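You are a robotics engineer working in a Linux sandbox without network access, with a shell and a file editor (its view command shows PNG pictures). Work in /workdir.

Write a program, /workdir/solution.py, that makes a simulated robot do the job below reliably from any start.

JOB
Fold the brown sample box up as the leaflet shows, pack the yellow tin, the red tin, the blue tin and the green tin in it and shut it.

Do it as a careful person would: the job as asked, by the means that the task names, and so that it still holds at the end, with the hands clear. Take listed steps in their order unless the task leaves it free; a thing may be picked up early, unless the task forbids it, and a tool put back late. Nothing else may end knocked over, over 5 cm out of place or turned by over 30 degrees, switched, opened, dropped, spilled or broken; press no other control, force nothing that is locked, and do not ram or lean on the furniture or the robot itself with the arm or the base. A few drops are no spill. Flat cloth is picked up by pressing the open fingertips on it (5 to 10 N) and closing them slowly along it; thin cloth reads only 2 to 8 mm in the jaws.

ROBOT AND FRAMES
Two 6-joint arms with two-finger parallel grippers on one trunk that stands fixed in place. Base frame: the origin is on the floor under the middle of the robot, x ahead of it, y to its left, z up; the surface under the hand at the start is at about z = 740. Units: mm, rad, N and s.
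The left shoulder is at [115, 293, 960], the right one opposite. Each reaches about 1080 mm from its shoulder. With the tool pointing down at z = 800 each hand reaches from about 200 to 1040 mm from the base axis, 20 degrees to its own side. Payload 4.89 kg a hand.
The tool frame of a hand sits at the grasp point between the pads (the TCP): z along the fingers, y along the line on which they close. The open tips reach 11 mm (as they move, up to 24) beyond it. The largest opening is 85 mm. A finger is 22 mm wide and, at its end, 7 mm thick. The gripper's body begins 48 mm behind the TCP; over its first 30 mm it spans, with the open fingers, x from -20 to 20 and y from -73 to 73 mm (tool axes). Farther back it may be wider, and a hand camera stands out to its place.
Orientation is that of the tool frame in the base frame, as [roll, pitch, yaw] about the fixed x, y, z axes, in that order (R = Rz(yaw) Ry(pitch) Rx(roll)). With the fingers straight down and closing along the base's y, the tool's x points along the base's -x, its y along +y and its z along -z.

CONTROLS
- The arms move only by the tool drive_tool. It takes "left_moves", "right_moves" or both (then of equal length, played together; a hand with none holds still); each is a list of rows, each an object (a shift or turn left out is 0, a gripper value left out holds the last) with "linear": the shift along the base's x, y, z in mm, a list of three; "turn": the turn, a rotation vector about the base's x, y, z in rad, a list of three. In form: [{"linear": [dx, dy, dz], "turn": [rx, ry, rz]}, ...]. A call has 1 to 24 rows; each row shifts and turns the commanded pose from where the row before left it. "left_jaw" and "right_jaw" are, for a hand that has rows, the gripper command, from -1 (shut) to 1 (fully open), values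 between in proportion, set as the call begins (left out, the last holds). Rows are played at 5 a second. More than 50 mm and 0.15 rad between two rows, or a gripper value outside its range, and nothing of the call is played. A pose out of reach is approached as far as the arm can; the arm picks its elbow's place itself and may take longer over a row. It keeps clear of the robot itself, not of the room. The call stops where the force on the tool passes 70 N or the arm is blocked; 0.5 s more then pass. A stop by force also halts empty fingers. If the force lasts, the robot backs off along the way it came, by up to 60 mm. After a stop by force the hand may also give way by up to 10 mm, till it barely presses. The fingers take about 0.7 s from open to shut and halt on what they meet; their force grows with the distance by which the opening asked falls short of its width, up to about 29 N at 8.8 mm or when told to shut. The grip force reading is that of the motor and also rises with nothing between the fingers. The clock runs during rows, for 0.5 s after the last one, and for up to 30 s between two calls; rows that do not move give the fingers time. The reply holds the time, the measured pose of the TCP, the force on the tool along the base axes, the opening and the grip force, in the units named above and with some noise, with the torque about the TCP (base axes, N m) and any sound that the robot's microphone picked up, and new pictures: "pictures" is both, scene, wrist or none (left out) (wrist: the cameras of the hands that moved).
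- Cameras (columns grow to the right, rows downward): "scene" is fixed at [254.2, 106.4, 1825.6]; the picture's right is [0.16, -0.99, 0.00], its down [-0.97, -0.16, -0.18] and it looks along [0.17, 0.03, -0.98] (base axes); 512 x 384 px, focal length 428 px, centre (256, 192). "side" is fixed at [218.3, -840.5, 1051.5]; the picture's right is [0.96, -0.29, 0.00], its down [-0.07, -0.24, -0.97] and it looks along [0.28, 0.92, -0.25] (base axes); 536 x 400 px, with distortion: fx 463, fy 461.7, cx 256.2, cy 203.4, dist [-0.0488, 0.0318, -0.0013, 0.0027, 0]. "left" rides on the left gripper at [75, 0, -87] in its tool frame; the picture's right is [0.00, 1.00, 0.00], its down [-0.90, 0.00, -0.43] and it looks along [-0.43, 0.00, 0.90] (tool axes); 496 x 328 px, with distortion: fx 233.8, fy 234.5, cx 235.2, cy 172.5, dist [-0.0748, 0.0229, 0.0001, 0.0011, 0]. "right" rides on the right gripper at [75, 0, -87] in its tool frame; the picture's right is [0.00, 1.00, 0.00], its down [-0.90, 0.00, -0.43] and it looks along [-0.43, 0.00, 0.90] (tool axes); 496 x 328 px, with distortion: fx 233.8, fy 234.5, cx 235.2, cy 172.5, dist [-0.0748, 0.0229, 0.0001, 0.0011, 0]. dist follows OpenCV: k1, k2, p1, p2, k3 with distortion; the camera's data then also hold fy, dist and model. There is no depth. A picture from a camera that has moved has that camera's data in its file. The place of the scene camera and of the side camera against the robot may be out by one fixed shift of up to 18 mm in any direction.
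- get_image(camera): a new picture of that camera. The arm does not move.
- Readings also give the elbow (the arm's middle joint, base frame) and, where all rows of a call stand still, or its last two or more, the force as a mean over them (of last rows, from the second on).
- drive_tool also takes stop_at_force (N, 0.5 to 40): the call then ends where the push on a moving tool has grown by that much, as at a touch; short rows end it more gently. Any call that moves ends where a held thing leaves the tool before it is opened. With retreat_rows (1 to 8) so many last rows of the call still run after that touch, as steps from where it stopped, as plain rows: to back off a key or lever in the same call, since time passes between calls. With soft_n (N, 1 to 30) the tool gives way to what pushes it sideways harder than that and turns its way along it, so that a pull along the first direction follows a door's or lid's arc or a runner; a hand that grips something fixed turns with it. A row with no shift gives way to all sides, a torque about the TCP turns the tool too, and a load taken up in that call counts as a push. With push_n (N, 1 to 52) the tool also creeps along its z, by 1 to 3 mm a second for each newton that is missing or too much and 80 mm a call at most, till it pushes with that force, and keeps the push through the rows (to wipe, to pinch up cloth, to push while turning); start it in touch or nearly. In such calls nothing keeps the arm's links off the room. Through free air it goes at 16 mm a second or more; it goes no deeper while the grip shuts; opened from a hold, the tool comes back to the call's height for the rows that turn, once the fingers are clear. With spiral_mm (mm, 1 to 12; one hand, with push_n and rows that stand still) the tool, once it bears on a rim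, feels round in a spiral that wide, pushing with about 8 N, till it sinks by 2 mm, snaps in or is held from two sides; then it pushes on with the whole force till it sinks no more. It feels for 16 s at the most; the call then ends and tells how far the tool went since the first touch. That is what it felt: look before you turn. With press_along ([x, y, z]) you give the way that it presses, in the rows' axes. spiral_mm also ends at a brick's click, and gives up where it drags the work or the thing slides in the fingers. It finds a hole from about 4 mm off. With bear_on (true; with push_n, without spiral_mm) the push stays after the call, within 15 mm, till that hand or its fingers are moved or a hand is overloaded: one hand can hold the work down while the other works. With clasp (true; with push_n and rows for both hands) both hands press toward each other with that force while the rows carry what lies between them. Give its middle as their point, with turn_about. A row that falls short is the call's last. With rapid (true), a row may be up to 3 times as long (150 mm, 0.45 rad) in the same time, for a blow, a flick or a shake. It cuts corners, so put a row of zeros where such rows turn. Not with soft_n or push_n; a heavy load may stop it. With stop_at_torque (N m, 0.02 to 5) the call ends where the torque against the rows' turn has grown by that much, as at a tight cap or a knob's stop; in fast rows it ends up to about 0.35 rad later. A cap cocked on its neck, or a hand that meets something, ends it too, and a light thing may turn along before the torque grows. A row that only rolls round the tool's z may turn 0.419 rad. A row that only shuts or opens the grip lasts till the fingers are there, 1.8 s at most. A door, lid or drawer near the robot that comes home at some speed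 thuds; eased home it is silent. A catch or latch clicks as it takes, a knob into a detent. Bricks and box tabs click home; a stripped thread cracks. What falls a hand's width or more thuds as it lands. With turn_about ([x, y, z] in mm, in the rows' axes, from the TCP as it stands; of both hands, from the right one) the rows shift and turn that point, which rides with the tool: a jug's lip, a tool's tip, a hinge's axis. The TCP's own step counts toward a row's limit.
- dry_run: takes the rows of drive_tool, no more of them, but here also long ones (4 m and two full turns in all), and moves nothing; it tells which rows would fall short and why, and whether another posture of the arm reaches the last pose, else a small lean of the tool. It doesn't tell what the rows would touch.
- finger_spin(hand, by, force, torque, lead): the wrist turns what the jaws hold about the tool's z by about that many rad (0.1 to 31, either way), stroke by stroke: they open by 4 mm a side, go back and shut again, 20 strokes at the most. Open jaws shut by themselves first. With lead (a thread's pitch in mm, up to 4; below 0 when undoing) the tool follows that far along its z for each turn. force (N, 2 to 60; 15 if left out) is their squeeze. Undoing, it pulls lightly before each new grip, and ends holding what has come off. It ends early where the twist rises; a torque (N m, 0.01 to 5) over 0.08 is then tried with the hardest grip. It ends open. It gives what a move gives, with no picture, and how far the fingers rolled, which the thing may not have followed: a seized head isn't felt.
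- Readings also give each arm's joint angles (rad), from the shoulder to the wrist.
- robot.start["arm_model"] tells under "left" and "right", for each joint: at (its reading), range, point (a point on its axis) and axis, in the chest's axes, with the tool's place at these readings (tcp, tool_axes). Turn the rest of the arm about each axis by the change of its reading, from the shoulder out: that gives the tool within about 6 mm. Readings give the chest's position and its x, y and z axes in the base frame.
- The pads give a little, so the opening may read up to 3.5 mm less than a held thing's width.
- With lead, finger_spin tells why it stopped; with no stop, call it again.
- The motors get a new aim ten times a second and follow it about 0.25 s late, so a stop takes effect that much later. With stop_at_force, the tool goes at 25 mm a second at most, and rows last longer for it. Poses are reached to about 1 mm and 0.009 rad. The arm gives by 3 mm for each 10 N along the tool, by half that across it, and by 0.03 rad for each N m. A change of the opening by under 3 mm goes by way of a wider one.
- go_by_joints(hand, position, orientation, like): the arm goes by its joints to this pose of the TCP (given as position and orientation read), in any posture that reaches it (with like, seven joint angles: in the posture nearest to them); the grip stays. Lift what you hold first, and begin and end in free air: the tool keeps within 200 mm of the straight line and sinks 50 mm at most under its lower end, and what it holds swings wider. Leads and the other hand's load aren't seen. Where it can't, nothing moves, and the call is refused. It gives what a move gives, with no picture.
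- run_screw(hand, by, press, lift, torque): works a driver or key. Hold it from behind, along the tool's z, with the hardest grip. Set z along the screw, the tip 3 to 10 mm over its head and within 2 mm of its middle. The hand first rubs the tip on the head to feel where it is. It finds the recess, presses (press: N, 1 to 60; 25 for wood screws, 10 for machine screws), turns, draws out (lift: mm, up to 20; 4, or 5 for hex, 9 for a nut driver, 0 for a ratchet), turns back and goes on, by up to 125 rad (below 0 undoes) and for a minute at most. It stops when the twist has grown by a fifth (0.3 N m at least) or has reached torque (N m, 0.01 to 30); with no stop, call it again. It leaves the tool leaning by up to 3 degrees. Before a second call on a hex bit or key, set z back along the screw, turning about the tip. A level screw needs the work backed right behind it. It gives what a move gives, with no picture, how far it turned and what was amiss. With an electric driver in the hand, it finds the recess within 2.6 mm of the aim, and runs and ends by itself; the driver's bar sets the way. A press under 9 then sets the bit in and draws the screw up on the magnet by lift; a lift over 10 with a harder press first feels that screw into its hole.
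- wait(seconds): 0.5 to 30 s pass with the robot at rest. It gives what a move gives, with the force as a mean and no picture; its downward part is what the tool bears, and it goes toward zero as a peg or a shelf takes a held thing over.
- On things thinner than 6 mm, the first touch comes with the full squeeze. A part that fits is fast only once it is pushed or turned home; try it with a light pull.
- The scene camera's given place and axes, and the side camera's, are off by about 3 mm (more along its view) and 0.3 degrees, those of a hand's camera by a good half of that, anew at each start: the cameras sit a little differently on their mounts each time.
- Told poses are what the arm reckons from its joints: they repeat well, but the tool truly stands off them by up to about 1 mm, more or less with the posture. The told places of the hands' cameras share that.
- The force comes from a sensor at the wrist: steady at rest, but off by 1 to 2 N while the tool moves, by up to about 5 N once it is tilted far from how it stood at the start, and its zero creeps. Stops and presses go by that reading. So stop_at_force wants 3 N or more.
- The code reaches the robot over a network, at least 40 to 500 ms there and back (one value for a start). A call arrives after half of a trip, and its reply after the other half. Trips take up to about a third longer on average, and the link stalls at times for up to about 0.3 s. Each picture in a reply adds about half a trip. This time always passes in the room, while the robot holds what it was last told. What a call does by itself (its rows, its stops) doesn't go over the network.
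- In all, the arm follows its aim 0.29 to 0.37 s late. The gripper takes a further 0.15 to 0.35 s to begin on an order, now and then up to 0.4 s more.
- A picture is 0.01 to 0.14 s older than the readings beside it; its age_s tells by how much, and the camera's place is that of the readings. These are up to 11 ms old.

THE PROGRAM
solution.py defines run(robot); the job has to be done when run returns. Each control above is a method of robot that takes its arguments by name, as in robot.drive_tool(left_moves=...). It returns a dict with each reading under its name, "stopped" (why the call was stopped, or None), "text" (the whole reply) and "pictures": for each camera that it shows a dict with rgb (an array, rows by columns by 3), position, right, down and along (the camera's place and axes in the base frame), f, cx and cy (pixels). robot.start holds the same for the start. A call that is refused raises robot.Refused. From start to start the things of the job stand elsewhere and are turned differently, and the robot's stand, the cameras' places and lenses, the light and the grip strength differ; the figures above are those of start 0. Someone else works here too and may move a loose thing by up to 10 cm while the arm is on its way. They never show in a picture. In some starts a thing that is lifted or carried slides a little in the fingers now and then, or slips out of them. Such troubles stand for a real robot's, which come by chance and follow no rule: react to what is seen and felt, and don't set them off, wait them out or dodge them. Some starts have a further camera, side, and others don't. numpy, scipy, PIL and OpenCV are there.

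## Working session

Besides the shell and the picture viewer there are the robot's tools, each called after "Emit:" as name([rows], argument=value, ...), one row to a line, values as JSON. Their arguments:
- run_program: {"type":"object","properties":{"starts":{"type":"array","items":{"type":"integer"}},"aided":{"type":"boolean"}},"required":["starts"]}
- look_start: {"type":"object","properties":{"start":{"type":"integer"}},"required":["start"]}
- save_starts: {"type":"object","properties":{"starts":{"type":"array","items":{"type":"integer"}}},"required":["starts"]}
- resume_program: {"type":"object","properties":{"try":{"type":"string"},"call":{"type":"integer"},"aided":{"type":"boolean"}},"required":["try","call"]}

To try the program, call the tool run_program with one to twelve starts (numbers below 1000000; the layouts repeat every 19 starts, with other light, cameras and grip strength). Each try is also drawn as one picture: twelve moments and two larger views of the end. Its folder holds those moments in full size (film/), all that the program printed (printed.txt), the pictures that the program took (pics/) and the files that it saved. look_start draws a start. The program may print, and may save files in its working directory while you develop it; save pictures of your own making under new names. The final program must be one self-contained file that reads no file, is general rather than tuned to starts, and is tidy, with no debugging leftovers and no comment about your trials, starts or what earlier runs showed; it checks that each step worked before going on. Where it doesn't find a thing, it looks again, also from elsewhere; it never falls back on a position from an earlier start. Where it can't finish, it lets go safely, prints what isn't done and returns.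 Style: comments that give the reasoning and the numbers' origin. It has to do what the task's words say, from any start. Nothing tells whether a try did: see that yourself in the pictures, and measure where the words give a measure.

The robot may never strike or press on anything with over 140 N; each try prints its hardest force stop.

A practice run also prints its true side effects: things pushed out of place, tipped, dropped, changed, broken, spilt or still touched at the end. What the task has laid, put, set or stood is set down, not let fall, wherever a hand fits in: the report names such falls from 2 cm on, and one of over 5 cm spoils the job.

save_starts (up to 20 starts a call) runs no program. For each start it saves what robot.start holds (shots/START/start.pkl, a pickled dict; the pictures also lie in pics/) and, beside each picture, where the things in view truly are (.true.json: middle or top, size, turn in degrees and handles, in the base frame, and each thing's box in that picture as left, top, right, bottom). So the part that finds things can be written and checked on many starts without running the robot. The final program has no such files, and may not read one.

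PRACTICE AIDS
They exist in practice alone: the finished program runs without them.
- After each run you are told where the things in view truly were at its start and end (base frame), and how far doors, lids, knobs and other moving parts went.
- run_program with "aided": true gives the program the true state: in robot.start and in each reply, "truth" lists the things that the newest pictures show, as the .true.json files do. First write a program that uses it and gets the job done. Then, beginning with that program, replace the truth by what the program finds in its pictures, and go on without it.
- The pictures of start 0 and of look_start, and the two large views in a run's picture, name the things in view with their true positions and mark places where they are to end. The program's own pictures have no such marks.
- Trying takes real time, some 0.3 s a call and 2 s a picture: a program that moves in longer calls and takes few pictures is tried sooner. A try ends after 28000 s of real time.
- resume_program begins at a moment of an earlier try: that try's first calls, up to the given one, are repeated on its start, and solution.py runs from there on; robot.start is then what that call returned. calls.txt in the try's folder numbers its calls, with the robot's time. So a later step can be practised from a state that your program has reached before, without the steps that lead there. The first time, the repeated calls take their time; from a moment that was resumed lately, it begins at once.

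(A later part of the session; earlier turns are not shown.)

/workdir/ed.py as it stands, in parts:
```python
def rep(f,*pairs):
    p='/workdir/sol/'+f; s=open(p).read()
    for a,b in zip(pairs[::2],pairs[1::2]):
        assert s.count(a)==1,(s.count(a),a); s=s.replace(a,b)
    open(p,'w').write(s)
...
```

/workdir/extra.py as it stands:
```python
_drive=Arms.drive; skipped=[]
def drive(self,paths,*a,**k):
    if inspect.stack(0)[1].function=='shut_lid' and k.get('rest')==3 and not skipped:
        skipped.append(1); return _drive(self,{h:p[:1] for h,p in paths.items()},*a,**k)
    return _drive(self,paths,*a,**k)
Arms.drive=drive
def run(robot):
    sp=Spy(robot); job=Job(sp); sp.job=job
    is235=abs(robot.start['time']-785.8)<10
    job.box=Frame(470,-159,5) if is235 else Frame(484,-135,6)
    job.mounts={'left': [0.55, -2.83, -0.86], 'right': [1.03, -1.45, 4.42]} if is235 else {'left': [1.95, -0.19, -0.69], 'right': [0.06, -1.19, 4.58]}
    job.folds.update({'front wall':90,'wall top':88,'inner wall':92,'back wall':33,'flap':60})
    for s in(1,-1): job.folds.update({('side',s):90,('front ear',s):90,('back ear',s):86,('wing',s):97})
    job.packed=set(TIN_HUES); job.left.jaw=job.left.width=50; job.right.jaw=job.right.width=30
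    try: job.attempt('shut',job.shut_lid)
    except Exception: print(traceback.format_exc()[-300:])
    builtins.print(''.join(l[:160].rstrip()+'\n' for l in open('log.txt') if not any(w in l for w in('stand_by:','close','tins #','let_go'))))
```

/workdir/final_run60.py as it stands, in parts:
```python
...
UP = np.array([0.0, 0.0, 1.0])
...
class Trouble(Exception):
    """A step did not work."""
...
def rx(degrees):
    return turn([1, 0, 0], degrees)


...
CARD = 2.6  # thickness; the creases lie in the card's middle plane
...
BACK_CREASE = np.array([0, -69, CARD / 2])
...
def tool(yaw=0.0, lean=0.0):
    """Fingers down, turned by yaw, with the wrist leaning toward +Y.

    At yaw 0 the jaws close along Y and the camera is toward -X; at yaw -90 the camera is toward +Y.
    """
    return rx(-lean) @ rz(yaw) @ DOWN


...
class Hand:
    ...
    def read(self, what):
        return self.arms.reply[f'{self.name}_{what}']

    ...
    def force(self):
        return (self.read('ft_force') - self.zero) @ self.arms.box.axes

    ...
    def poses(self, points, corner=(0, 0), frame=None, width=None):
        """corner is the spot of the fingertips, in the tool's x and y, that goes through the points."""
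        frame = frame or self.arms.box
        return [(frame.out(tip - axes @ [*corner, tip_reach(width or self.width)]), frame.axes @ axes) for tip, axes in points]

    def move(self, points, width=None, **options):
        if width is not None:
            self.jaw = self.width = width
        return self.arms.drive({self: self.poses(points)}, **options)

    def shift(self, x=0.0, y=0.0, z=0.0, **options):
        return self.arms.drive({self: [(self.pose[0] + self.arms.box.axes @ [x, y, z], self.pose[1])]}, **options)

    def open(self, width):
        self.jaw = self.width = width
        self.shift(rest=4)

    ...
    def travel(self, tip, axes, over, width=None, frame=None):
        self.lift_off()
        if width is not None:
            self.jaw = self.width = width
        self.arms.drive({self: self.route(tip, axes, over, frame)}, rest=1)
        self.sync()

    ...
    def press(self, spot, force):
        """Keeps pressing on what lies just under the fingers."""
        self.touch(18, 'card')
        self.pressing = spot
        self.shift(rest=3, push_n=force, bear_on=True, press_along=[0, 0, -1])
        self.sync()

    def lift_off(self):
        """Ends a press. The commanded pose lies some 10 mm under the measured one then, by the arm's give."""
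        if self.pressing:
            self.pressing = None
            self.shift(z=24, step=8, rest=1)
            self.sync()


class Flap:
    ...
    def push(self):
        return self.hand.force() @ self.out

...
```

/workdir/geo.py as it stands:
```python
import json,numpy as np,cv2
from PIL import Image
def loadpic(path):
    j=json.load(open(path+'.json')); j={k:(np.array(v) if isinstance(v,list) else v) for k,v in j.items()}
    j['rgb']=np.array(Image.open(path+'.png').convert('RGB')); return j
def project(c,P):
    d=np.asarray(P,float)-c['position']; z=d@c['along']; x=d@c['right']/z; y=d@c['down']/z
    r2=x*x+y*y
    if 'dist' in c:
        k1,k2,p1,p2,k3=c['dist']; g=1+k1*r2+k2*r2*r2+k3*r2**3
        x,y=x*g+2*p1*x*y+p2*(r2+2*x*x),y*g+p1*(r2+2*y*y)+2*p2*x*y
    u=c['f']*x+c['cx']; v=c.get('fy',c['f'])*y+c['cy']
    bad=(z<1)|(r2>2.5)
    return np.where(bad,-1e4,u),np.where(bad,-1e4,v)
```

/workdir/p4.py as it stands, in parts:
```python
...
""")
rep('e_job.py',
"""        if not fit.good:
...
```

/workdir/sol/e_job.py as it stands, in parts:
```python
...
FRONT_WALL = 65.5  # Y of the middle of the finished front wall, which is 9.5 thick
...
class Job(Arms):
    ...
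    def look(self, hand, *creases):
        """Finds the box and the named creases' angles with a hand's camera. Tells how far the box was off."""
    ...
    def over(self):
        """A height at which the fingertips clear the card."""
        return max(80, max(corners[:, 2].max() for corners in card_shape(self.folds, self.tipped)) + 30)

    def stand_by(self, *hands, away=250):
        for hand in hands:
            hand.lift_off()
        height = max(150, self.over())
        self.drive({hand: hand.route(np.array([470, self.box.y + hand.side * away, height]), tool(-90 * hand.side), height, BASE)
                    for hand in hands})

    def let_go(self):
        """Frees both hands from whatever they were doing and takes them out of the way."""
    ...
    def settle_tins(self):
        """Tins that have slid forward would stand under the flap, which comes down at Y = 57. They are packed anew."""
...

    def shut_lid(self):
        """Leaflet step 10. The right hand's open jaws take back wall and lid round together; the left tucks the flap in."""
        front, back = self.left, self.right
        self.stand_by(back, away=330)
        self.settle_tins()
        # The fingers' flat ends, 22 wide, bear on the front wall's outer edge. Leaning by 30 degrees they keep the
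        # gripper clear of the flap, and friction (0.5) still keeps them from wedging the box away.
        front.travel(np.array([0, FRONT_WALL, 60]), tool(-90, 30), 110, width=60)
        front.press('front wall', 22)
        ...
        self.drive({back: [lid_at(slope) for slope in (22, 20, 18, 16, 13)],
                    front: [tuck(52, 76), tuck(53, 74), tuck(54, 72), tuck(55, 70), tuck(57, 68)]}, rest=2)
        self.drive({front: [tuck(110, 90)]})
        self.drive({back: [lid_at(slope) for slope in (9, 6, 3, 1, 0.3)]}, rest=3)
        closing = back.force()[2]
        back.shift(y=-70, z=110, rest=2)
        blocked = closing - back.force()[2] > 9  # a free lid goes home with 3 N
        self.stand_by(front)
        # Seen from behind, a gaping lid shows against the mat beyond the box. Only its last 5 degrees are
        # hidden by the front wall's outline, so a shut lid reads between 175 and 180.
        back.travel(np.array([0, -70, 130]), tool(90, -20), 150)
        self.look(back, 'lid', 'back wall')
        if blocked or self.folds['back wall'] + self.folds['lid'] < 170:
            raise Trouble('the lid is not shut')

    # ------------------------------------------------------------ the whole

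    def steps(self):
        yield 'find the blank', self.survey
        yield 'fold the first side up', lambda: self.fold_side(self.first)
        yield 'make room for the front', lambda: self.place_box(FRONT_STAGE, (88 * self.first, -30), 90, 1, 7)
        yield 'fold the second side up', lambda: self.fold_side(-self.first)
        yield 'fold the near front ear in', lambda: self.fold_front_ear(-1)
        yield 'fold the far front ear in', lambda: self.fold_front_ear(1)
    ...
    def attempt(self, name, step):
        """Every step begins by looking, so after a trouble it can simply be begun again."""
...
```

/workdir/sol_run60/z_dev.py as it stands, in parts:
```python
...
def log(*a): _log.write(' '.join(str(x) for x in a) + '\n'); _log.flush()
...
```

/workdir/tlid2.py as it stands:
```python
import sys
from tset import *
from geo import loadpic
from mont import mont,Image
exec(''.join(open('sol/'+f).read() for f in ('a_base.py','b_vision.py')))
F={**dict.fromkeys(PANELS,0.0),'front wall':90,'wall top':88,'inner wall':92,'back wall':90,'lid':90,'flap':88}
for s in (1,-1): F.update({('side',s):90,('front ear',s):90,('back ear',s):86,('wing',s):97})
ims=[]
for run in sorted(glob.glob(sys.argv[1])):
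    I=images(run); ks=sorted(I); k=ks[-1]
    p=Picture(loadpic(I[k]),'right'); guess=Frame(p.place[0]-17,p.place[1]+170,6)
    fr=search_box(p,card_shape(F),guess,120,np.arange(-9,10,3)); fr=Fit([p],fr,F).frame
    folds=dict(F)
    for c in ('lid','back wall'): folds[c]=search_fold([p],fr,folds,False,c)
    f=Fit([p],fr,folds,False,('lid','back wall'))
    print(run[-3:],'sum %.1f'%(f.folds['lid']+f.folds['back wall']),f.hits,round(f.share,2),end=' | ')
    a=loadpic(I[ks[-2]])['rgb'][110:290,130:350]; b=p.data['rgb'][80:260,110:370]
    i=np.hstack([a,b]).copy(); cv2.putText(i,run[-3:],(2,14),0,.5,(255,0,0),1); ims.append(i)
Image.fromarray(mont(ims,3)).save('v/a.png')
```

Emit:
resume_program(try="060_start236", call=364, aided=true)

```text
start 236: the program ran to its end; ended at 880 s after 23 calls; force stops 0; side effects: none; picture: runs/065_start236/film.png
truly, at the start (base frame, mm): brown sample box middle [425.0, -185.0, 741.0], turned 176.0 degrees; yellow tin middle [393.0, 136.0, 754.0], turned -98.0 degrees; brown sample box inside top [425.0, -186.0, 743.0], turned 176.0 degrees; red tin middle [458.0, 166.0, 754.0], turned -84.0 degrees; blue tin middle [528.0, 165.0, 754.0], turned -70.0 degrees; green tin middle [593.0, 195.0, 754.0], turned -56.0 degrees; brown sample box left front ear middle [542.0, -97.0, 741.0], turned to -0.0 degrees (shut 90.0, open 0.0); brown sample box left side middle [536.0, -192.0, 741.0], turned to 0.0 degrees (shut 90.0, open 0.0); sample tray middle [493.0, 165.0, 744.0], turned -78.0 degrees; brown sample box front wall middle [432.0, -92.0, 741.0], turned to -0.0 degrees (shut 90.0, open 0.0); brown sample box wall top middle [433.0, -64.0, 741.0], turned to -0.0 degrees (shut 90.0, open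 0.0); brown sample box left back ear middle [529.0, -285.0, 741.0], turned to 0.0 degrees (shut 90.0, open 0.0); brown sample box inner wall middle [435.0, -37.0, 741.0], turned to 0.0 degrees (shut 90.0, open 0.0); sample box leaflet middle [793.0, -244.0, 873.0], turned -88.0 degrees; brown sample box back wall middle [419.0, -278.0, 741.0], turned to -0.0 degrees (shut 90.0, open 0.0); brown sample box right front ear middle [321.0, -83.0, 741.0], turned to -0.0 degrees (shut 90.0, open 0.0)
truly, at the end (base frame, mm): brown sample box middle [484.0, -133.0, 741.0], turned -174.0 degrees; yellow tin middle [518.0, -159.0, 753.0], turned -142.0 degrees; brown sample box inside top [484.0, -135.0, 743.0], turned -174.0 degrees; red tin middle [454.0, -165.0, 753.0], turned -129.0 degrees; blue tin middle [512.0, -108.0, 753.0], turned -126.0 degrees; green tin middle [449.0, -115.0, 753.0], turned -117.0 degrees; brown sample box lid middle [485.0, -142.0, 800.0], turned to 83.9 degrees (shut 90.0, open 0.0); brown sample box back wall middle [491.0, -203.0, 766.0], turned to 86.5 degrees (shut 90.0, open 0.0); brown sample box right back ear middle [431.0, -205.0, 766.0], turned to 89.3 degrees (shut 90.0, open 0.0); brown sample box left back ear middle [550.0, -193.0, 766.0], turned to 89.3 degrees (shut 90.0, open 0.0); brown sample box right lid wing middle [405.0, -144.0, 783.0], turned to 97.8 degrees (shut 90.0, open 0.0); brown sample box left lid wing middle [563.0, -128.0, 783.0], turned to 97.8 degrees (shut 90.0, open 0.0); brown sample box lid flap middle [478.0, -77.0, 791.0], turned to 92.1 degrees (shut 90.0, open 0.0); brown sample box right side middle [397.0, -142.0, 766.0], turned to 89.2 degrees (shut 90.0, open 0.0); brown sample box left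 side middle [570.0, -124.0, 766.0], turned to 89.4 degrees (shut 90.0, open 0.0); brown sample box wall top middle [477.0, -68.0, 790.0], turned to 87.7 degrees (shut 90.0, open 0.0)
truly, parts that move: brown sample box left front ear turns from 90 (shut) to 0 (open) degrees: -0 at the start, -0 to -0 on the way, -0 at the end; brown sample box left side turns from 90 (shut) to 0 (open) degrees: 0 at the start, 0 to 89.4 on the way, 89.4 at the end; brown sample box front wall turns from 90 (shut) to 0 (open) degrees: -0 at the start, -0 to 90.5 on the way, 89.4 at the end; brown sample box wall top turns from 90 (shut) to 0 (open) degrees: -0 at the start, -0 to 87.7 on the way, 87.7 at the end; brown sample box left back ear turns from 90 (shut) to 0 (open) degrees: 0 at the start, 0 to 90.2 on the way, 89.3 at the end; brown sample box inner wall turns from 90 (shut) to 0 (open) degrees: 0 at the start, 0 to 91.4 on the way, 91.4 at the end; brown sample box back wall turns from 90 (shut) to 0 (open) degrees: -0 at the start, -0 to 90.5 on the way, 86.5 at the end; brown sample box right front ear turns from 90 (shut) to 0 (open) degrees: -0 at the start, -0 to -0 on the way, -0 at the end
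#2 t833 travel:568/view |l [  0.1  85.6 167.4] F[0 0 0] w50.4
  L #3 left (482.3 -135.5 5.9) gap 2.1 n108 1.00   | T err [ 1.5 -1.7] 0 tilt 0; S+ 89 S- 89 FW 89 WT 88 IW 91 be+ 89 be- 89 Lid -1 w- 98 Fl 61
#5 t837 travel:568/shut_lid |l [-0.  65.4 60.3] F[0 0 1] w60.5
#6 t840 touch:580/press |l [ 0.2 65.3 51.3] F[0 1 0] w60.5 touch
#7 t843 press:587/shut_lid |l [ 1.1 65.9 49.1] F[-2  5 16] w62.3
#8 t847 travel:568/shut_lid |r [  -0.4 -283.6  135.4] F[ 0  0 -5] w84.9 o[-2  5 21]
#9 t849 shut_lid:1298/_run_code |r [  -0.2 -264.3   59.6] F[ 0  0 -4] w84.9 o[-2  6 21]
#10 t854 shut_lid:1302/_run_code |r [  0.1 -95.   94.7] F[ 0 -1 -5] w84.9 o[-1  5 20]
#11 t856 shut_lid:1303/_run_code |r [  0.3 -41.9  74.4] F[ 0 -5 -4] w85.1 o[-2  5 20]
#12 t858 lift_off:594/shut_lid |l [ 0.2 64.8 56.6] F[0 0 0] w59.1 left-tool
#13 t860 lift_off:594/shut_lid |l [ 1.  65.2 72.5] F[ 0 -1 -1] w59.1
#14 t861 shut_lid:1306/_run_code |l [  0.4 115.4  75. ] F[-1 -1  0] w59.1
#15 t863 shut_lid:1308/_run_code |r [  1.2 -34.4  64.3] F[ 1 -1 -2] w84.9
#16 t866 shut_lid:1309/_run_code |l [ 0.2 60.5 71.1] F[0 2 0] w59.6
#17 t868 shut_lid:1310/_run_code |l [ 0.3 65.  60.4] F[-1 -1  0] w59.1 |r [  1.1 -31.7  54.7] F[ 0 -2  0] w85.1
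#18 t870 shut_lid:1312/_run_code |l [ -0.2 118.3  82.1] F[-1  0  0] w59.1
#19 t871 shut_lid:1313/_run_code |r [  1.  -30.7  50.6] F[1 0 0] w85.1
#20 t873 shut_lid:1315/_run_code |r [   0.3 -100.3  159.9] F[ 0  0 -2] w84.9
#22 t880 travel:568/shut_lid |r [  1.  -70.  130.6] F[ 0  0 -1] w84.9
  L #23 right (482.4 -131.6 6.0) gap 4.1 n260 1.00   Lid=83~0 BW=87~0 | T err [ 1.4 -1.5] -0 tilt 0; S+ 89 S- 89 WT 88 be+ 89 be- 89 BW 86 Lid 84 w+ 98 w- 98 Fl
```

```bash
cd /workdir; for g in 045 051 055 060; do OMP_NUM_THREADS=1 python tlid2.py "runs/${g}_*" > v/lid$g.txt 2>&1 & done; wait; cat v/lid0*.txt | tr '|' '\n' | awk '{printf "%s:%s ",$1,$3}'
```

```text
212:175.0 213:174.8 214:175.1 215:175.5 216:178.6 217:176.0 218:178.0 219:176.2 220:175.1 221:179.0 222:175.2 223:179.1 303:174.7 306:176.2 319:175.4 321:7.5 323:174.0 329:-6.2 349:176.1 354:175.9 356:174.4 372:176.3 374:174.8 381:175.5 224:175.7 225:178.3 226:174.5 227:175.5 228:180.2 229:175.6 230:175.9 231:175.0 232:178.8 233:179.0 234:176.4 235:174.0 236:174.5 237:175.4 238:176.0 239:174.7 240:181.3 241:175.3 242:175.1 243:184.9 244:175.9 245:175.3 246:173.7 247:173.9 : 
```

```bash
cd /workdir; python - <<'E'
from ed import rep
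rep('e_job.py',"""Only its last 5 degrees are
        # hidden by the front wall's outline, so a shut lid reads between 175 and 180.""","""Only its last 6 degrees are
        # hidden by the front wall's outline, so a shut lid reads between 174 and 180.""")
rep('e_job.py',"self.folds['lid'] < 170:","self.folds['lid'] < 172:")
s=open('extra.py').read()
s=s.replace("try: job.attempt('shut',job.shut_lid)","try: job.attempt('shut',job.shut_lid); log('AGAIN'); job.let_go(); job.attempt('shut',job.shut_lid)")
s=s.replace("for l in open('log.txt') if","for l in open('log.txt').readlines()[19:] if")
open('extra.py','w').write(s)
E
./mk dev
```

```text
1475 solution.py
```

Emit:
resume_program(try="060_start236", call=364, aided=true)

```text
start 236: the program ran to its end; ended at 1114 s after 135 calls; force stops 0; side effects: none; picture: runs/066_start236/film.png
truly, at the start (base frame, mm): brown sample box middle [425.0, -185.0, 741.0], turned 176.0 degrees; yellow tin middle [393.0, 136.0, 754.0], turned -98.0 degrees; brown sample box inside top [425.0, -186.0, 743.0], turned 176.0 degrees; red tin middle [458.0, 166.0, 754.0], turned -84.0 degrees; blue tin middle [528.0, 165.0, 754.0], turned -70.0 degrees; green tin middle [593.0, 195.0, 754.0], turned -56.0 degrees; brown sample box left front ear middle [542.0, -97.0, 741.0], turned to -0.0 degrees (shut 90.0, open 0.0); brown sample box left side middle [536.0, -192.0, 741.0], turned to 0.0 degrees (shut 90.0, open 0.0); sample tray middle [493.0, 165.0, 744.0], turned -78.0 degrees; brown sample box front wall middle [432.0, -92.0, 741.0], turned to -0.0 degrees (shut 90.0, open 0.0); brown sample box wall top middle [433.0, -64.0, 741.0], turned to -0.0 degrees (shut 90.0, open 0.0); brown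 sample box left back ear middle [529.0, -285.0, 741.0], turned to 0.0 degrees (shut 90.0, open 0.0); brown sample box inner wall middle [435.0, -37.0, 741.0], turned to 0.0 degrees (shut 90.0, open 0.0); sample box leaflet middle [793.0, -244.0, 873.0], turned -88.0 degrees; brown sample box back wall middle [419.0, -278.0, 741.0], turned to -0.0 degrees (shut 90.0, open 0.0); brown sample box right front ear middle [321.0, -83.0, 741.0], turned to -0.0 degrees (shut 90.0, open 0.0)
truly, at the end (base frame, mm): brown sample box middle [488.0, -128.0, 741.0], turned -174.0 degrees; green tin middle [453.0, -106.0, 753.0], turned -116.0 degrees; brown sample box back wall middle [495.0, -198.0, 766.0], turned to 87.3 degrees (shut 90.0, open 0.0); brown sample box lid middle [488.0, -135.0, 790.0], turned to 91.9 degrees (shut 90.0, open 0.0); brown sample box right back ear middle [435.0, -200.0, 766.0], turned to 89.4 degrees (shut 90.0, open 0.0); brown sample box right lid wing middle [408.0, -141.0, 772.0], turned to 96.2 degrees (shut 90.0, open 0.0); brown sample box left lid wing middle [568.0, -124.0, 772.0], turned to 96.1 degrees (shut 90.0, open 0.0); brown sample box right side middle [401.0, -137.0, 766.0], turned to 89.4 degrees (shut 90.0, open 0.0); brown sample box left side middle [574.0, -119.0, 766.0], turned to 89.4 degrees (shut 90.0, open 0.0); brown sample box wall top middle [480.0, -62.0, 789.0], turned to 92.0 degrees (shut 90.0, open 0.0); sample tray middle [493.0, 165.0, 744.0], turned -78.0 degrees; brown sample box lid flap middle [481.0, -71.0, 772.0], turned to 87.6 degrees (shut 90.0, open 0.0); brown sample box inner wall middle [481.0, -66.0, 766.0], turned to 87.2 degrees (shut 90.0, open 0.0); brown sample box front wall middle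 [480.0, -59.0, 766.0], turned to 89.4 degrees (shut 90.0, open 0.0); sample box leaflet middle [793.0, -244.0, 873.0], turned -88.0 degrees; checked towel middle [776.0, 143.0, 760.0], its own corners [[819.0, 24.0, 741.0], [868.0, 79.0, 741.0], [669.0, 241.0, 743.0], [787.0, 135.0, 785.0]], 22% lying open
truly, parts that move: brown sample box left front ear turns from 90 (shut) to 0 (open) degrees: -0 at the start, -0 to -0 on the way, -0 at the end; brown sample box left side turns from 90 (shut) to 0 (open) degrees: 0 at the start, 0 to 89.4 on the way, 89.4 at the end; brown sample box front wall turns from 90 (shut) to 0 (open) degrees: -0 at the start, -0 to 90.5 on the way, 89.4 at the end; brown sample box wall top turns from 90 (shut) to 0 (open) degrees: -0 at the start, -0 to 92.2 on the way, 92 at the end; brown sample box left back ear turns from 90 (shut) to 0 (open) degrees: 0 at the start, 0 to 91.2 on the way, 89.4 at the end; brown sample box inner wall turns from 90 (shut) to 0 (open) degrees: 0 at the start, 0 to 91.4 on the way, 87.2 at the end; brown sample box back wall turns from 90 (shut) to 0 (open) degrees: -0 at the start, -0 to 90.6 on the way, 87.3 at the end; brown sample box right front ear turns from 90 (shut) to 0 (open) degrees: -0 at the start, -0 to -0 on the way, -0 at the end
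de |l [ -0.2 114.1  75. ] F[ 0 -1  0] w59.6
#100 t1039 shut_lid:1308/_run_code |r [  0.7 -34.8  64.1] F[ 0  0 -1] w85.1
#101 t1042 shut_lid:1309/_run_code |l [-0.2 59.5 70.9] F[1 2 1] w59.6
#102 t1045 shut_lid:1310/_run_code |l [-0.4 63.8 59.6] F[ 0  2 -1] w59.6 |r [  1.2 -32.5  55.4] F[ 2 -3  2] w85.6
#103 t1046 shut_lid:1312/_run_code |l [ -0.9 116.3  82.3] F[ 1 -1  0] w59.6
#104 t1048 shut_lid:1313/_run_code |r [  0.6 -30.7  40.5] F[1 0 0] w85.1
#105 t1050 shut_lid:1315/_run_code |r [   0.9 -100.4  150.5] F[ 0  0 -1] w85.1
#107 t1056 travel:568/shut_lid |r [  0.2 -70.5 131.1] F[ 0  0 -1] w85.1
  L #108 right (486.0 -126.5 6.2) gap 4.0 n241 0.91   Lid=90~0 BW=123~0 | T err [ 0.8 -1.6] -0 tilt 0; S+ 89 S- 89 WT 92 IW 87 be+ 89 be- 89 BW 87 Lid 92 w+ 96
AGAIN
#114 t1069 travel:568/view |l [ -0.6  84.2 130. ] F[ 0 -1  0] w59.6
  L #115 left (486.4 -132.8 6.3) gap 6.4 n92 0.87   | T err [1.2 4.7] -0 tilt 0; S+ 89 S- 89 FW 89 WT 92 IW 87 be+ 89 be- 89 BW 87 Lid 92 w+ 96 w- 96 Fl 88
#117 t1072 travel:568/shut_lid |l [ 0.4 66.1 59.9] F[1 0 0] w59.6
#118 t1075 touch:580/press |l [ 0.4 66.1 55. ] F[0 0 1] w59.6 touch
#119 t1076 press:587/shut_lid |l [ 0.8 66.  54.3] F[-3  1 20] w61.2
#120 t1080 travel:568/shut_lid |r [  -0.  -284.3  134.8] F[ 0  0 -4] w85.1 o[-3  2 23]
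#121 t1082 shut_lid:1298/_run_code |r [   0.  -264.6   60.2] F[ 0  0 -3] w85.1 o[-3  2 23]
#122 t1087 shut_lid:1302/_run_code |r [ -0.7 -94.5  94.7] F[ 0  0 -4] w85.1 o[-3  1 22]
#123 t1090 shut_lid:1303/_run_code |r [ -0.1 -41.6  74.4] F[ 0  0 -3] w85.1 o[-3  1 22]
#124 t1091 lift_off:594/shut_lid |l [ 1.  66.1 55. ] F[-1  0  0] w59.6 left-tool
#125 t1092 lift_off:594/shut_lid |l [ 1.5 65.2 77.7] F[-1  0  0] w59.6
#126 t1094 shut_lid:1306/_run_code |l [ -0.2 115.4  74.9] F[-1 -1  0] w59.6
#127 t1096 shut_lid:1308/_run_code |r [  0.6 -34.4  63.7] F[ 0  0 -2] w85.1
#128 t1099 shut_lid:1309/_run_code |l [-0.3 59.9 70.8] F[0 0 0] w59.6
#129 t1101 shut_lid:1310/_run_code |l [-0.  64.9 59.5] F[-1  0  0] w59.6 |r [  0.2 -31.8  54.1] F[ 0  0 -1] w85.1
#130 t1102 shut_lid:1312/_run_code |l [ -0.2 117.2  81.7] F[-1 -1  0] w59.6
#131 t1105 shut_lid:1313/_run_code |r [ -0.  -30.9  40.3] F[0 0 0] w85.1
#132 t1107 shut_lid:1315/_run_code |r [   0.4 -101.   150. ] F[ 0  0 -1] w85.1
#134 t1113 travel:568/shut_lid |r [ -0.2 -70.8 130.9] F[ 0  0 -1] w85.1
  L #135 right (486.5 -126.4 6.2) gap 6.6 n321 1.00   Lid=89~0 BW=88~0 | T err [ 1.3 -1.8] -0 tilt 0; S+ 89 S- 89 WT 92 IW 87 be+ 89 be- 89 BW 87 Lid 92 w+ 96 w
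```

```bash
cd /workdir; sed -n 22,112p runs/066_start236/log.txt | grep -v -E 'stand_by|let_go|tins #|close' | cut -c1-175
```

```text
#22 t879 travel:568/shut_lid |r [  0.8 -70.9 130.5] F[ 1  0 -2] w85.1  
  L #23 right (483.5 -132.4 5.7) gap 3.9 n265 1.00   Lid=83~0 BW=88~0 | T err [ 0.4 -1.7] 0 tilt 0; S+ 89 S- 89 WT 88 be+ 89 be- 89 BW 87 Lid 84 w+ 98 w- 98 Fl 92
!! Trying to shut: the lid is not shut
#29 t892 travel:568/view |l [ -1.1  85.1 129. ] F[ 0 -1  0] w59.6  
  L #30 left (483.3 -132.1 5.7) gap 0.4 n181 0.99   | T err [ 0.5 -2. ] 0 tilt 0; S+ 89 S- 89 FW 89 WT 88 IW 91 be+ 89 be- 89 BW 87 Lid 84 w+ 98 w- 98 Fl 92
#32 t895 travel:568/shut_lid |l [ 0.4 66.  60.8] F[-1 -1  0] w59.6  
#33 t898 touch:580/press |l [ 0.8 65.8 51.5] F[0 1 0] w59.6 touch 
#34 t899 press:587/shut_lid |l [ 1.3 65.4 50.9] F[-1  3 21] w61.6  
#35 t904 travel:568/shut_lid |r [   0.7 -284.1  135.4] F[ 0  0 -5] w85.1 o[-1  3 20]  
#36 t905 shut_lid:1298/_run_code |r [   0.6 -264.3   59.5] F[ 0  0 -4] w85.1 o[-2  3 21]  
#37 t910 shut_lid:1302/_run_code |r [ -0.2 -94.5  94.1] F[ 0 -1 -5] w85.1 o[-1  2 20]  
#38 t913 shut_lid:1303/_run_code |r [  1.  -41.5  74.7] F[ 0 -4 -2] w85.1 o[-1  4 22]  
#39 t914 lift_off:594/shut_lid |l [ 0.4 66.3 64.7] F[-1  3  1] w59.6  
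#40 t915 shut_lid:1306/_run_code |l [ 0.2 81.4 68.2] F[-1 -1  0] w59.6 left-tool 
#41 t917 shut_lid:1306/_run_code |l [  1.  117.1  75.6] F[0 0 0] w59.6  
#42 t918 shut_lid:1308/_run_code |r [  1.2 -33.8  63.4] F[ 0 -1 -2] w85.1  
#43 t922 shut_lid:1309/_run_code |l [ 0.9 62.6 71.9] F[-1  5  2] w59.6  
#44 t924 shut_lid:1310/_run_code |l [ 1.2 66.9 62.7] F[0 3 5] w60.0 |r [  1.2 -32.4  59.6] F[-3 -9 13] w85.6  
#45 t925 shut_lid:1312/_run_code |l [  0.3 119.6  82. ] F[ 0  0 -1] w59.6  
#46 t928 shut_lid:1313/_run_code |r [  1.4 -28.8  43.1] F[-1  0  8] w85.1  
#47 t930 shut_lid:1315/_run_code |r [   0.4 -100.   150.2] F[ 0  0 -2] w85.1  
#49 t936 travel:568/shut_lid |r [  1.1 -70.3 130.2] F[ 0 -1 -1] w85.1  
  L #50 right (484.7 -137.2 5.9) gap 5.8 n166 0.72   Lid=22~0 BW=77~0 | T err [0.9 5.1] 0 tilt 0; S+ 89 S- 89 WT 88 IW 91 be+ 89 be- 88 BW 56 Lid 56 w+ 98 w- 98 Fl 48
!! Trying to shut: the lid is not shut
#56 t949 travel:568/view |l [ -1.   85.3 205.4] F[ 0  1 -1] w59.6  
  L #57 left (482.4 -129.1 5.6) gap 9.0 n93 0.56 BAD  | T err [ 2.3 -3.2] 0 tilt 0; S+ 89 S- 89 FW 89 WT 88 IW 91 be- 88 Lid 51 w+ 98 w- 98 Fl 48
#58 t952 look:801/view |l [ -0.   85.3 325.6] F[ 1  0 -1] w59.6  
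#60 t953 look:803/view |l [ -0.2  86.1 205.6] F[0 0 0] w59.6  
  L #60 left (482.2 -129.5 5.6) gap 8.8 n230 0.74   | T err [ 2.6 -2.8] 0 tilt 0; S- 89 FW 89 WT 88 IW 91 be- 88 BW 52 Lid 51 w+ 98 w- 98 Fl 48
#62 t956 travel:568/shut_lid |l [ 0.9 65.6 60.2] F[0 0 0] w59.6  
#63 t959 touch:580/press |l [ 1.  65.7 51. ] F[ 0 -1  1] w59.6 touch 
#64 t961 press:587/shut_lid |l [ 2.1 65.5 50.5] F[-2  1 20] w61.2  
#65 t965 travel:568/shut_lid |r [  -1.2 -283.4  135.3] F[ 1  0 -4] w85.1 o[-1  2 22]  
#66 t966 shut_lid:1298/_run_code |r [   0.  -264.1   60.5] F[ 0  0 -4] w85.1 o[-1  3 23]  
#67 t971 shut_lid:1302/_run_code |r [ -0.3 -94.3  95. ] F[ 0  0 -4] w85.1 o[-1  2 22]  
#68 t974 shut_lid:1303/_run_code |r [  0.6 -41.1  75.7] F[ 0 -2  1] w85.1 o[-1  2 21]  
#69 t975 lift_off:594/shut_lid |l [ 1.5 66.2 51.1] F[0 0 0] w59.6 left-tool 
#70 t977 lift_off:594/shut_lid |l [ 2.4 64.6 74. ] F[1 0 0] w59.6  
#71 t978 shut_lid:1306/_run_code |l [ -0.3 115.3  74.3] F[0 0 0] w59.6  
#72 t980 shut_lid:1308/_run_code |r [  1.2 -34.7  66.9] F[-1 -1  3] w85.1  
#73 t983 shut_lid:1309/_run_code |l [ 0.2 59.8 70.7] F[1 2 1] w60.0  
#74 t986 shut_lid:1310/_run_code |l [ 0.1 64.3 59.8] F[0 0 1] w59.6 |r [  1.3 -32.3  62.1] F[-1 -4 16] w86.0  
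#75 t987 shut_lid:1312/_run_code |l [ -0.5 117.5  81.4] F[0 0 0] w59.6  
#76 t989 shut_lid:1313/_run_code |r [  1.8 -31.7  62.3] F[-9 -5 51] w88.1  
#77 t991 shut_lid:1315/_run_code |r [  0.1 -53.3  75.5] F[ 0  0 -1] w85.1 left-tool 
#78 t992 shut_lid:1315/_run_code |r [  -0.  -100.6  151.4] F[ 0  0 -1] w85.1  
#80 t999 travel:568/shut_lid |r [  0.6 -70.3 131.8] F[ 0  0 -1] w85.1  
  L #81 right (485.0 -128.9 6.1) gap 4.1 n219 1.00   Lid=77~0 BW=87~0 | T err [ 0.8 -2.1] -0 tilt 0; S+ 89 S- 89 WT 92 be+ 89 be- 89 BW 86 Lid 77 w+ 98 w- 98 Fl 90
!! Trying to shut: the lid is not shut
#87 t1012 travel:568/view |l [ -0.5  85.6 129.8] F[1 0 0] w59.6  
  L #88 left (484.3 -129.2 6.0) gap 1.1 n187 0.97   | T err [ 1.5 -2. ] 0 tilt 0; S+ 89 S- 89 FW 89 WT 92 IW 87 be+ 89 be- 89 BW 86 Lid 77 w+ 98 w- 98 Fl 90
#90 t1015 travel:568/shut_lid |l [ 0.5 65.3 59.7] F[0 0 0] w59.6  
#91 t1018 touch:580/press |l [ 0.6 65.5 49.5] F[0 0 0] w59.6 touch 
#92 t1019 press:587/shut_lid |l [ 0.6 65.4 49.1] F[-1  0 20] w61.2  
#93 t1024 travel:568/shut_lid |r [  -0.7 -284.4  135.6] F[ 0  0 -4] w85.1 o[-1  2 21]  
#94 t1025 shut_lid:1298/_run_code |r [   0.4 -264.    60.2] F[ 0  0 -4] w85.1 o[-1  1 22]  
#95 t1030 shut_lid:1302/_run_code |r [ -0.1 -94.4  94.5] F[ 0  0 -4] w85.1 o[-1  1 20]  
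#96 t1033 shut_lid:1303/_run_code |r [  0.3 -44.2  75.7] F[ -1 -10   2] w85.6 o[-1  2 21]  
#97 t1034 lift_off:594/shut_lid |l [ 0.3 66.6 63.8] F[0 1 0] w59.6 left-tool 
#98 t1036 lift_off:594/shut_lid |l [ 0.6 65.5 72.3] F[0 1 0] w59.6  
#99 t1037 shut_lid:1306/_run_code |l [ -0.2 114.1  75. ] F[ 0 -1  0] w59.6  
#100 t1039 shut_lid:1308/_run_code |r [  0.7 -34.8  64.1] F[ 0  0 -1] w85.1  
#101 t1042 shut_lid:1309/_run_code |l [-0.2 59.5 70.9] F[1 2 1] w59.6  
#102 t1045 shut_lid:1310/_run_code |l [-0.4 63.8 59.6] F[ 0  2 -1] w59.6 |r [  1.2 -32.5  55.4] F[ 2 -3  2] w85.6  
#103 t1046 shut_lid:1312/_run_code |l [ -0.9 116.3  82.3] F[ 1 -1  0] w59.6  
#104 t1048 shut_lid:1313/_run_code |r [  0.6 -30.7  40.5] F[1 0 0] w85.1  
#105 t1050 shut_lid:1315/_run_code |r [   0.9 -100.4  150.5] F[ 0  0 -1] w85.1  
#107 t1056 travel:568/shut_lid |r [  0.2 -70.5 131.1] F[ 0  0 -1] w85.1  
  L #108 right (486.0 -126.5 6.2) gap 4.0 n241 0.91   Lid=90~0 BW=123~0 | T err [ 0.8 -1.6] -0 tilt 0; S+ 89 S- 89 WT 92 IW 87 be+ 89 be- 89 BW 87 Lid 92 w+ 96 w- 96 Fl 88
AGAIN
```

```bash
cd /workdir; python - <<'E'
s=open('sol/e_job.py').read()
a=s.index("    def shut_lid(self):"); b=s.index("    # ------------------------------------------------------------ the whole")
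new='''    def upper_finger(self, place, pitch=35):
        """The pose that puts the upper fingertip of the open right hand at a place."""
        return self.right.poses([(place, tool(0, pitch - 90))], (0, 42.5))[0]

    def lid_at(self, slope):
        """The upper fingertip stays 80 from the lid's crease, or it would drag the box along.

        Once the lower one, 85 away, meets the upright back wall, the hand tilts so that it stays there.
        """
        tip = rx(slope) @ [0, 80, CARD / 2]
        return self.upper_finger(BACK_CREASE + 48 * UP + tip, max(35, np.degrees(np.arcsin((tip[1] + 1.8) / 85))))

    def swing_lid(self):
        """The right hand's open jaws take back wall and lid round together; the left holds the box, then tucks the flap in."""
        front, back = self.left, self.right
        leaning = tool(-90, 45)

        def tuck(y, z):
            """The fingertips' upper corner. It stays over 10 above the flap's edge, which would catch on it."""
            return front.poses([(np.array([0, y, z]), leaning)], (-11, 0))[0]

        # The fingers' flat ends, 22 wide, bear on the front wall's outer edge. Leaning by 30 degrees they keep the
        # gripper clear of the flap, and friction (0.5) still keeps them from wedging the box away.
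        front.travel(np.array([0, FRONT_WALL, 60]), tool(-90, 30), 110, width=60)
        front.press('front wall', 22)
        back.travel(np.array([0, -284, 135]), tool(0, -55), self.over(), width=85)
        self.drive({back: [self.upper_finger(np.array([0, -240, 95]))]})
        if front.force()[2] < 12:  # unheld, the box would be shoved along by its lid
            raise Trouble('the left hand has slipped off the front wall')
        sweep = (30, 165), (37, 160), (45, 155), (55, 148), (65, 142), (75, 136), (85, 130), (90, 128)
        self.drive({back: [self.upper_finger(BACK_CREASE + rx(-a) @ [0, -r, -CARD / 2]) for a, r in sweep]}, step=12, rest=2)
        self.drive({back: [self.lid_at(slope) for slope in range(84, 41, -6)]}, step=10, rest=2)
        self.folds.update({'back wall': 50, 'lid': 45})  # where they spring to if the flap does not go in
        front.lift_off()
        front.move([(np.array([0, 115, 75]), leaning)])
        # Under a slope of 20 the flap's edge would no longer swing in over the front wall.
        self.drive({back: [self.lid_at(slope) for slope in (36, 30, 25)]}, rest=2)
        self.drive({front: [tuck(100, 100), tuck(72, 92), tuck(60, 84), tuck(52, 79)]}, step=8, rest=2)
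        self.drive({back: [self.lid_at(slope) for slope in (22, 20, 18, 16, 13)],
                    front: [tuck(52, 76), tuck(53, 74), tuck(54, 72), tuck(55, 70), tuck(57, 68)]}, rest=2)
        self.drive({front: [tuck(110, 90)]})

    def lid_gape(self):
        return 180 - self.folds['back wall'] - self.folds['lid']

    def shut_lid(self):
        """Leaflet step 10. A lid that gapes by under 20 degrees has its flap in already, and needs only the last push."""
        hand = self.right
        if self.lid_gape() < 20:
            hand.travel(np.array([0, -100, 150]), tool(0, -20), 150, width=85)
            self.drive({hand: [self.lid_at(slope) for slope in (22, 18, 13)]}, step=25)
        else:
            self.stand_by(hand, away=330)
            self.settle_tins()
            self.swing_lid()
        self.drive({hand: [self.lid_at(slope) for slope in (9, 6, 3, 1, 0.3)]}, rest=3)
        closing = hand.force()[2]
        hand.shift(y=-70, z=110, rest=2)
        blocked = closing - hand.force()[2] > 9  # a free lid goes home with 3 N
        self.stand_by(self.left)
        # Seen from behind, a gaping lid shows against the mat beyond the box. Only its last 6 degrees are
        # hidden by the front wall's outline.
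        self.folds.update({'back wall': 90, 'lid': 90, 'flap': 88})
        hand.travel(np.array([0, -70, 130]), tool(90, -20), 150)
        self.look(hand, 'lid', 'back wall')
        if self.lid_gape() >= 20:
            self.folds['flap'] = 55  # it has sprung out again
        if blocked or self.lid_gape() > 8:
            raise Trouble('the lid is not shut')

'''
open('sol/e_job.py','w').write(s[:a]+new+s[b:])
s=open('extra.py').read()
s=s.replace("for l in open('log.txt').readlines()[19:] if","for l in open('log.txt').readlines()[17:] if")
open('extra.py','w').write(s)
E
./mk dev; awk 'length>130' sol/*.py | grep -v -E '^\s*(log|f=|o\.|return|hs=|snd=|st=|for|pickle|SHORT|def |if |\()' | wc -l; awk '{if(length>m)m=length}END{print m}' final_run60.py sol/e_job.py
```

```text
1491 solution.py
0
130
```

Emit:
resume_program(try="060_start236", call=364, aided=true)

```text
start 236: the program ran to its end; ended at 1050 s after 102 calls; force stops 1, the hardest at 75 N; side effects: none; picture: runs/067_start236/film.png
truly, at the start (base frame, mm): brown sample box middle [425.0, -185.0, 741.0], turned 176.0 degrees; yellow tin middle [393.0, 136.0, 754.0], turned -98.0 degrees; brown sample box inside top [425.0, -186.0, 743.0], turned 176.0 degrees; red tin middle [458.0, 166.0, 754.0], turned -84.0 degrees; blue tin middle [528.0, 165.0, 754.0], turned -70.0 degrees; green tin middle [593.0, 195.0, 754.0], turned -56.0 degrees; brown sample box left front ear middle [542.0, -97.0, 741.0], turned to -0.0 degrees (shut 90.0, open 0.0); brown sample box left side middle [536.0, -192.0, 741.0], turned to 0.0 degrees (shut 90.0, open 0.0); sample tray middle [493.0, 165.0, 744.0], turned -78.0 degrees; brown sample box front wall middle [432.0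, -92.0, 741.0], turned to -0.0 degrees (shut 90.0, open 0.0); brown sample box wall top middle [433.0, -64.0, 741.0], turned to -0.0 degrees (shut 90.0, open 0.0); brown sample box left back ear middle [529.0, -285.0, 741.0], turned to 0.0 degrees (shut 90.0, open 0.0); brown sample box inner wall middle [435.0, -37.0, 741.0], turned to 0.0 degrees (shut 90.0, open 0.0); sample box leaflet middle [793.0, -244.0, 873.0], turned -88.0 degrees; brown sample box back wall middle [419.0, -278.0, 741.0], turned to -0.0 degrees (shut 90.0, open 0.0); brown sample box right front ear middle [321.0, -83.0, 741.0], turned to -0.0 degrees (shut 90.0, open 0.0)
truly, at the end (base frame, mm): brown sample box middle [446.0, -10.0, 741.0], turned -163.0 degrees; yellow tin middle [480.0, -14.0, 753.0], turned -124.0 degrees; brown sample box inside top [446.0, -11.0, 743.0], turned -163.0 degrees; red tin middle [418.0, -31.0, 753.0], turned -126.0 degrees; blue tin middle [467.0, 26.0, 753.0], turned -114.0 degrees; green tin middle [406.0, 8.0, 753.0], turned -104.0 degrees; sample tray middle [493.0, 169.0, 744.0], turned -78.0 degrees; brown sample box wall top middle [426.0, 53.0, 790.0], turned to 87.5 degrees (shut 90.0, open 0.0); brown sample box front wall middle [425.0, 56.0, 766.0], turned to 89.4 degrees (shut 90.0, open 0.0); brown sample box inner wall middle [427.0, 50.0, 766.0], turned to 91.6 degrees (shut 90.0, open 0.0); brown sample box left side middle [529.0, 16.0, 766.0], turned to 89.3 degrees (shut 90.0, open 0.0); yellow t-shirt middle [761.0, -580.0, 775.0], its own corners (two of the hem, then the upper outer ends) [[842.0, -585.0, 742.0], [766.0, -603.0, 741.0], [745.0, -482.0, 741.0], [822.0, -653.0, 743.0]], the middle of its top edge [669.0, -527.0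, 742.0], 17% lying open; brown sample box right side middle [363.0, -36.0, 766.0], turned to 89.1 degrees (shut 90.0, open 0.0); brown sample box left back ear middle [523.0, -54.0, 766.0], turned to 90.0 degrees (shut 90.0, open 0.0); brown sample box lid flap middle [501.0, -187.0, 866.0], turned to 66.1 degrees (shut 90.0, open 0.0); checked towel middle [776.0, 143.0, 760.0], its own corners [[819.0, 24.0, 741.0], [868.0, 79.0, 741.0], [669.0, 241.0, 743.0], [787.0, 135.0, 785.0]], 22% lying open
truly, parts that move: brown sample box left front ear turns from 90 (shut) to 0 (open) degrees: -0 at the start, -0 to -0 on the way, -0 at the end; brown sample box left side turns from 90 (shut) to 0 (open) degrees: 0 at the start, 0 to 89.4 on the way, 89.3 at the end; brown sample box front wall turns from 90 (shut) to 0 (open) degrees: -0 at the start, -0 to 90.5 on the way, 89.4 at the end; brown sample box wall top turns from 90 (shut) to 0 (open) degrees: -0 at the start, -0 to 87.8 on the way, 87.5 at the end; brown sample box left back ear turns from 90 (shut) to 0 (open) degrees: 0 at the start, 0 to 131.7 on the way, 90 at the end; brown sample box inner wall turns from 90 (shut) to 0 (open) degrees: 0 at the start, 0 to 91.6 on the way, 91.6 at the end; brown sample box back wall turns from 90 (shut) to 0 (open) degrees: -0 at the start, -0.4 to 90.6 on the way, 6.9 at the end; brown sample box right front ear turns from 90 (shut) to 0 (open) degrees: -0 at the start, -0 to -0 on the way, -0 at the end
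484.3 -136.8 5.9) gap 4.8 n190 0.59 BAD  Lid=1~0 BW=90~0 | T err [1.2 4.7] 0 tilt 0; FW 89 WT 88 IW 91 be- 88 BW 51 Lid 50 w+ 98 w- 98 Fl 49
!! Trying to shut: the box is not seen where it was
#42 t920 search:773/_run_code |l [ 28.3 411.  299.4] F[ 0  0 -1] w59.1 |r [ -54.  -384.8  299. ] F[ 0 -1  0] w85.1
#46 t928 travel:568/shut_lid |r [  5.1 -80.2 154. ] F[-2  0  2] w85.1
#47 t929 travel:568/shut_lid |r [   2.7 -100.   147.8] F[-2  0  2] w85.1
#48 t932 shut_lid:1321/_run_code |r [ -0.7 -30.9  53.8] F[-2  0  2] w85.1
#49 t934 shut_lid:1326/_run_code |r [ -0.3 -29.8  39.8] F[-2 -1  2] w85.1
#50 t936 shut_lid:1328/_run_code |r [ -0.6 -99.6 150.1] F[-2  0  2] w85.1
!! Trying to shut: out of reach
#56 t951 travel:568/shut_lid |r [   0.1 -100.6  150.3] F[-1  0  4] w85.6
#57 t954 shut_lid:1321/_run_code |r [ -3.4 -31.2  71.2] F[-2  2 48] w86.5
#58 t955 shut_lid:1326/_run_code |r [ -6.8 -29.1  73. ] F[-5  0  8] w86.0 STOP stopped in row 4 (right hand): the force on the tool passed its limit at 75 N (th
!! Trying to shut: stopped in row 4 (right hand): the force on the tool passed its limit at 75 N (the readings are from after the stop); the commanded pose is n
AGAIN
#67 t972 travel:568/shut_lid |r [  -0.2 -100.3  149.6] F[-1  0  3] w85.1
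#68 t974 shut_lid:1321/_run_code |r [ -0.7 -30.7  53.7] F[-2 -1  2] w85.1
#69 t977 shut_lid:1326/_run_code |r [ -0.5 -29.6  39.9] F[-2 -1  3] w85.1
#70 t978 shut_lid:1328/_run_code |r [ -0.4 -99.6 149.9] F[-1  0  2] w85.1
!! Trying to shut: out of reach
#76 t992 travel:568/shut_lid |r [  -0.8 -100.1  150.3] F[-2  0  3] w85.1
#77 t995 shut_lid:1321/_run_code |r [ -0.5 -30.8  53. ] F[-1 -1  3] w85.1
#78 t997 shut_lid:1326/_run_code |r [  0.1 -30.2  39.2] F[-2  0  3] w85.1
#79 t999 shut_lid:1328/_run_code |r [   0.2 -100.1  148.9] F[-1  0  2] w85.1
!! Trying to shut: out of reach
#85 t1013 travel:568/shut_lid |r [  -0.6 -100.5  150.7] F[-2  0  3] w85.1
#86 t1015 shut_lid:1321/_run_code |r [ -0.7 -30.6  54.1] F[-2  0  3] w85.1
#87 t1018 shut_lid:1326/_run_code |r [ -0.5 -29.6  39.4] F[-2  0  3] w85.1
#88 t1019 shut_lid:1328/_run_code |r [ -0.1 -99.7 149.7] F[-2  0  2] w85.1
!! Trying to shut: out of reach
#94 t1034 travel:568/shut_lid |r [  -0.5 -100.   150.6] F[-2  0  2] w85.1
#95 t1036 shut_lid:1321/_run_code |r [ -1.2 -31.2  53.5] F[-2 -1  3] w85.1
#96 t1038 shut_lid:1326/_run_code |r [ -0.3 -29.6  39.2] F[-1 -1  3] w85.1
#97 t1040 shut_lid:1328/_run_code |r [ -0.6 -99.8 149.3] F[-2  0  2] w85.1
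!! Trying to shut: out of reach
```

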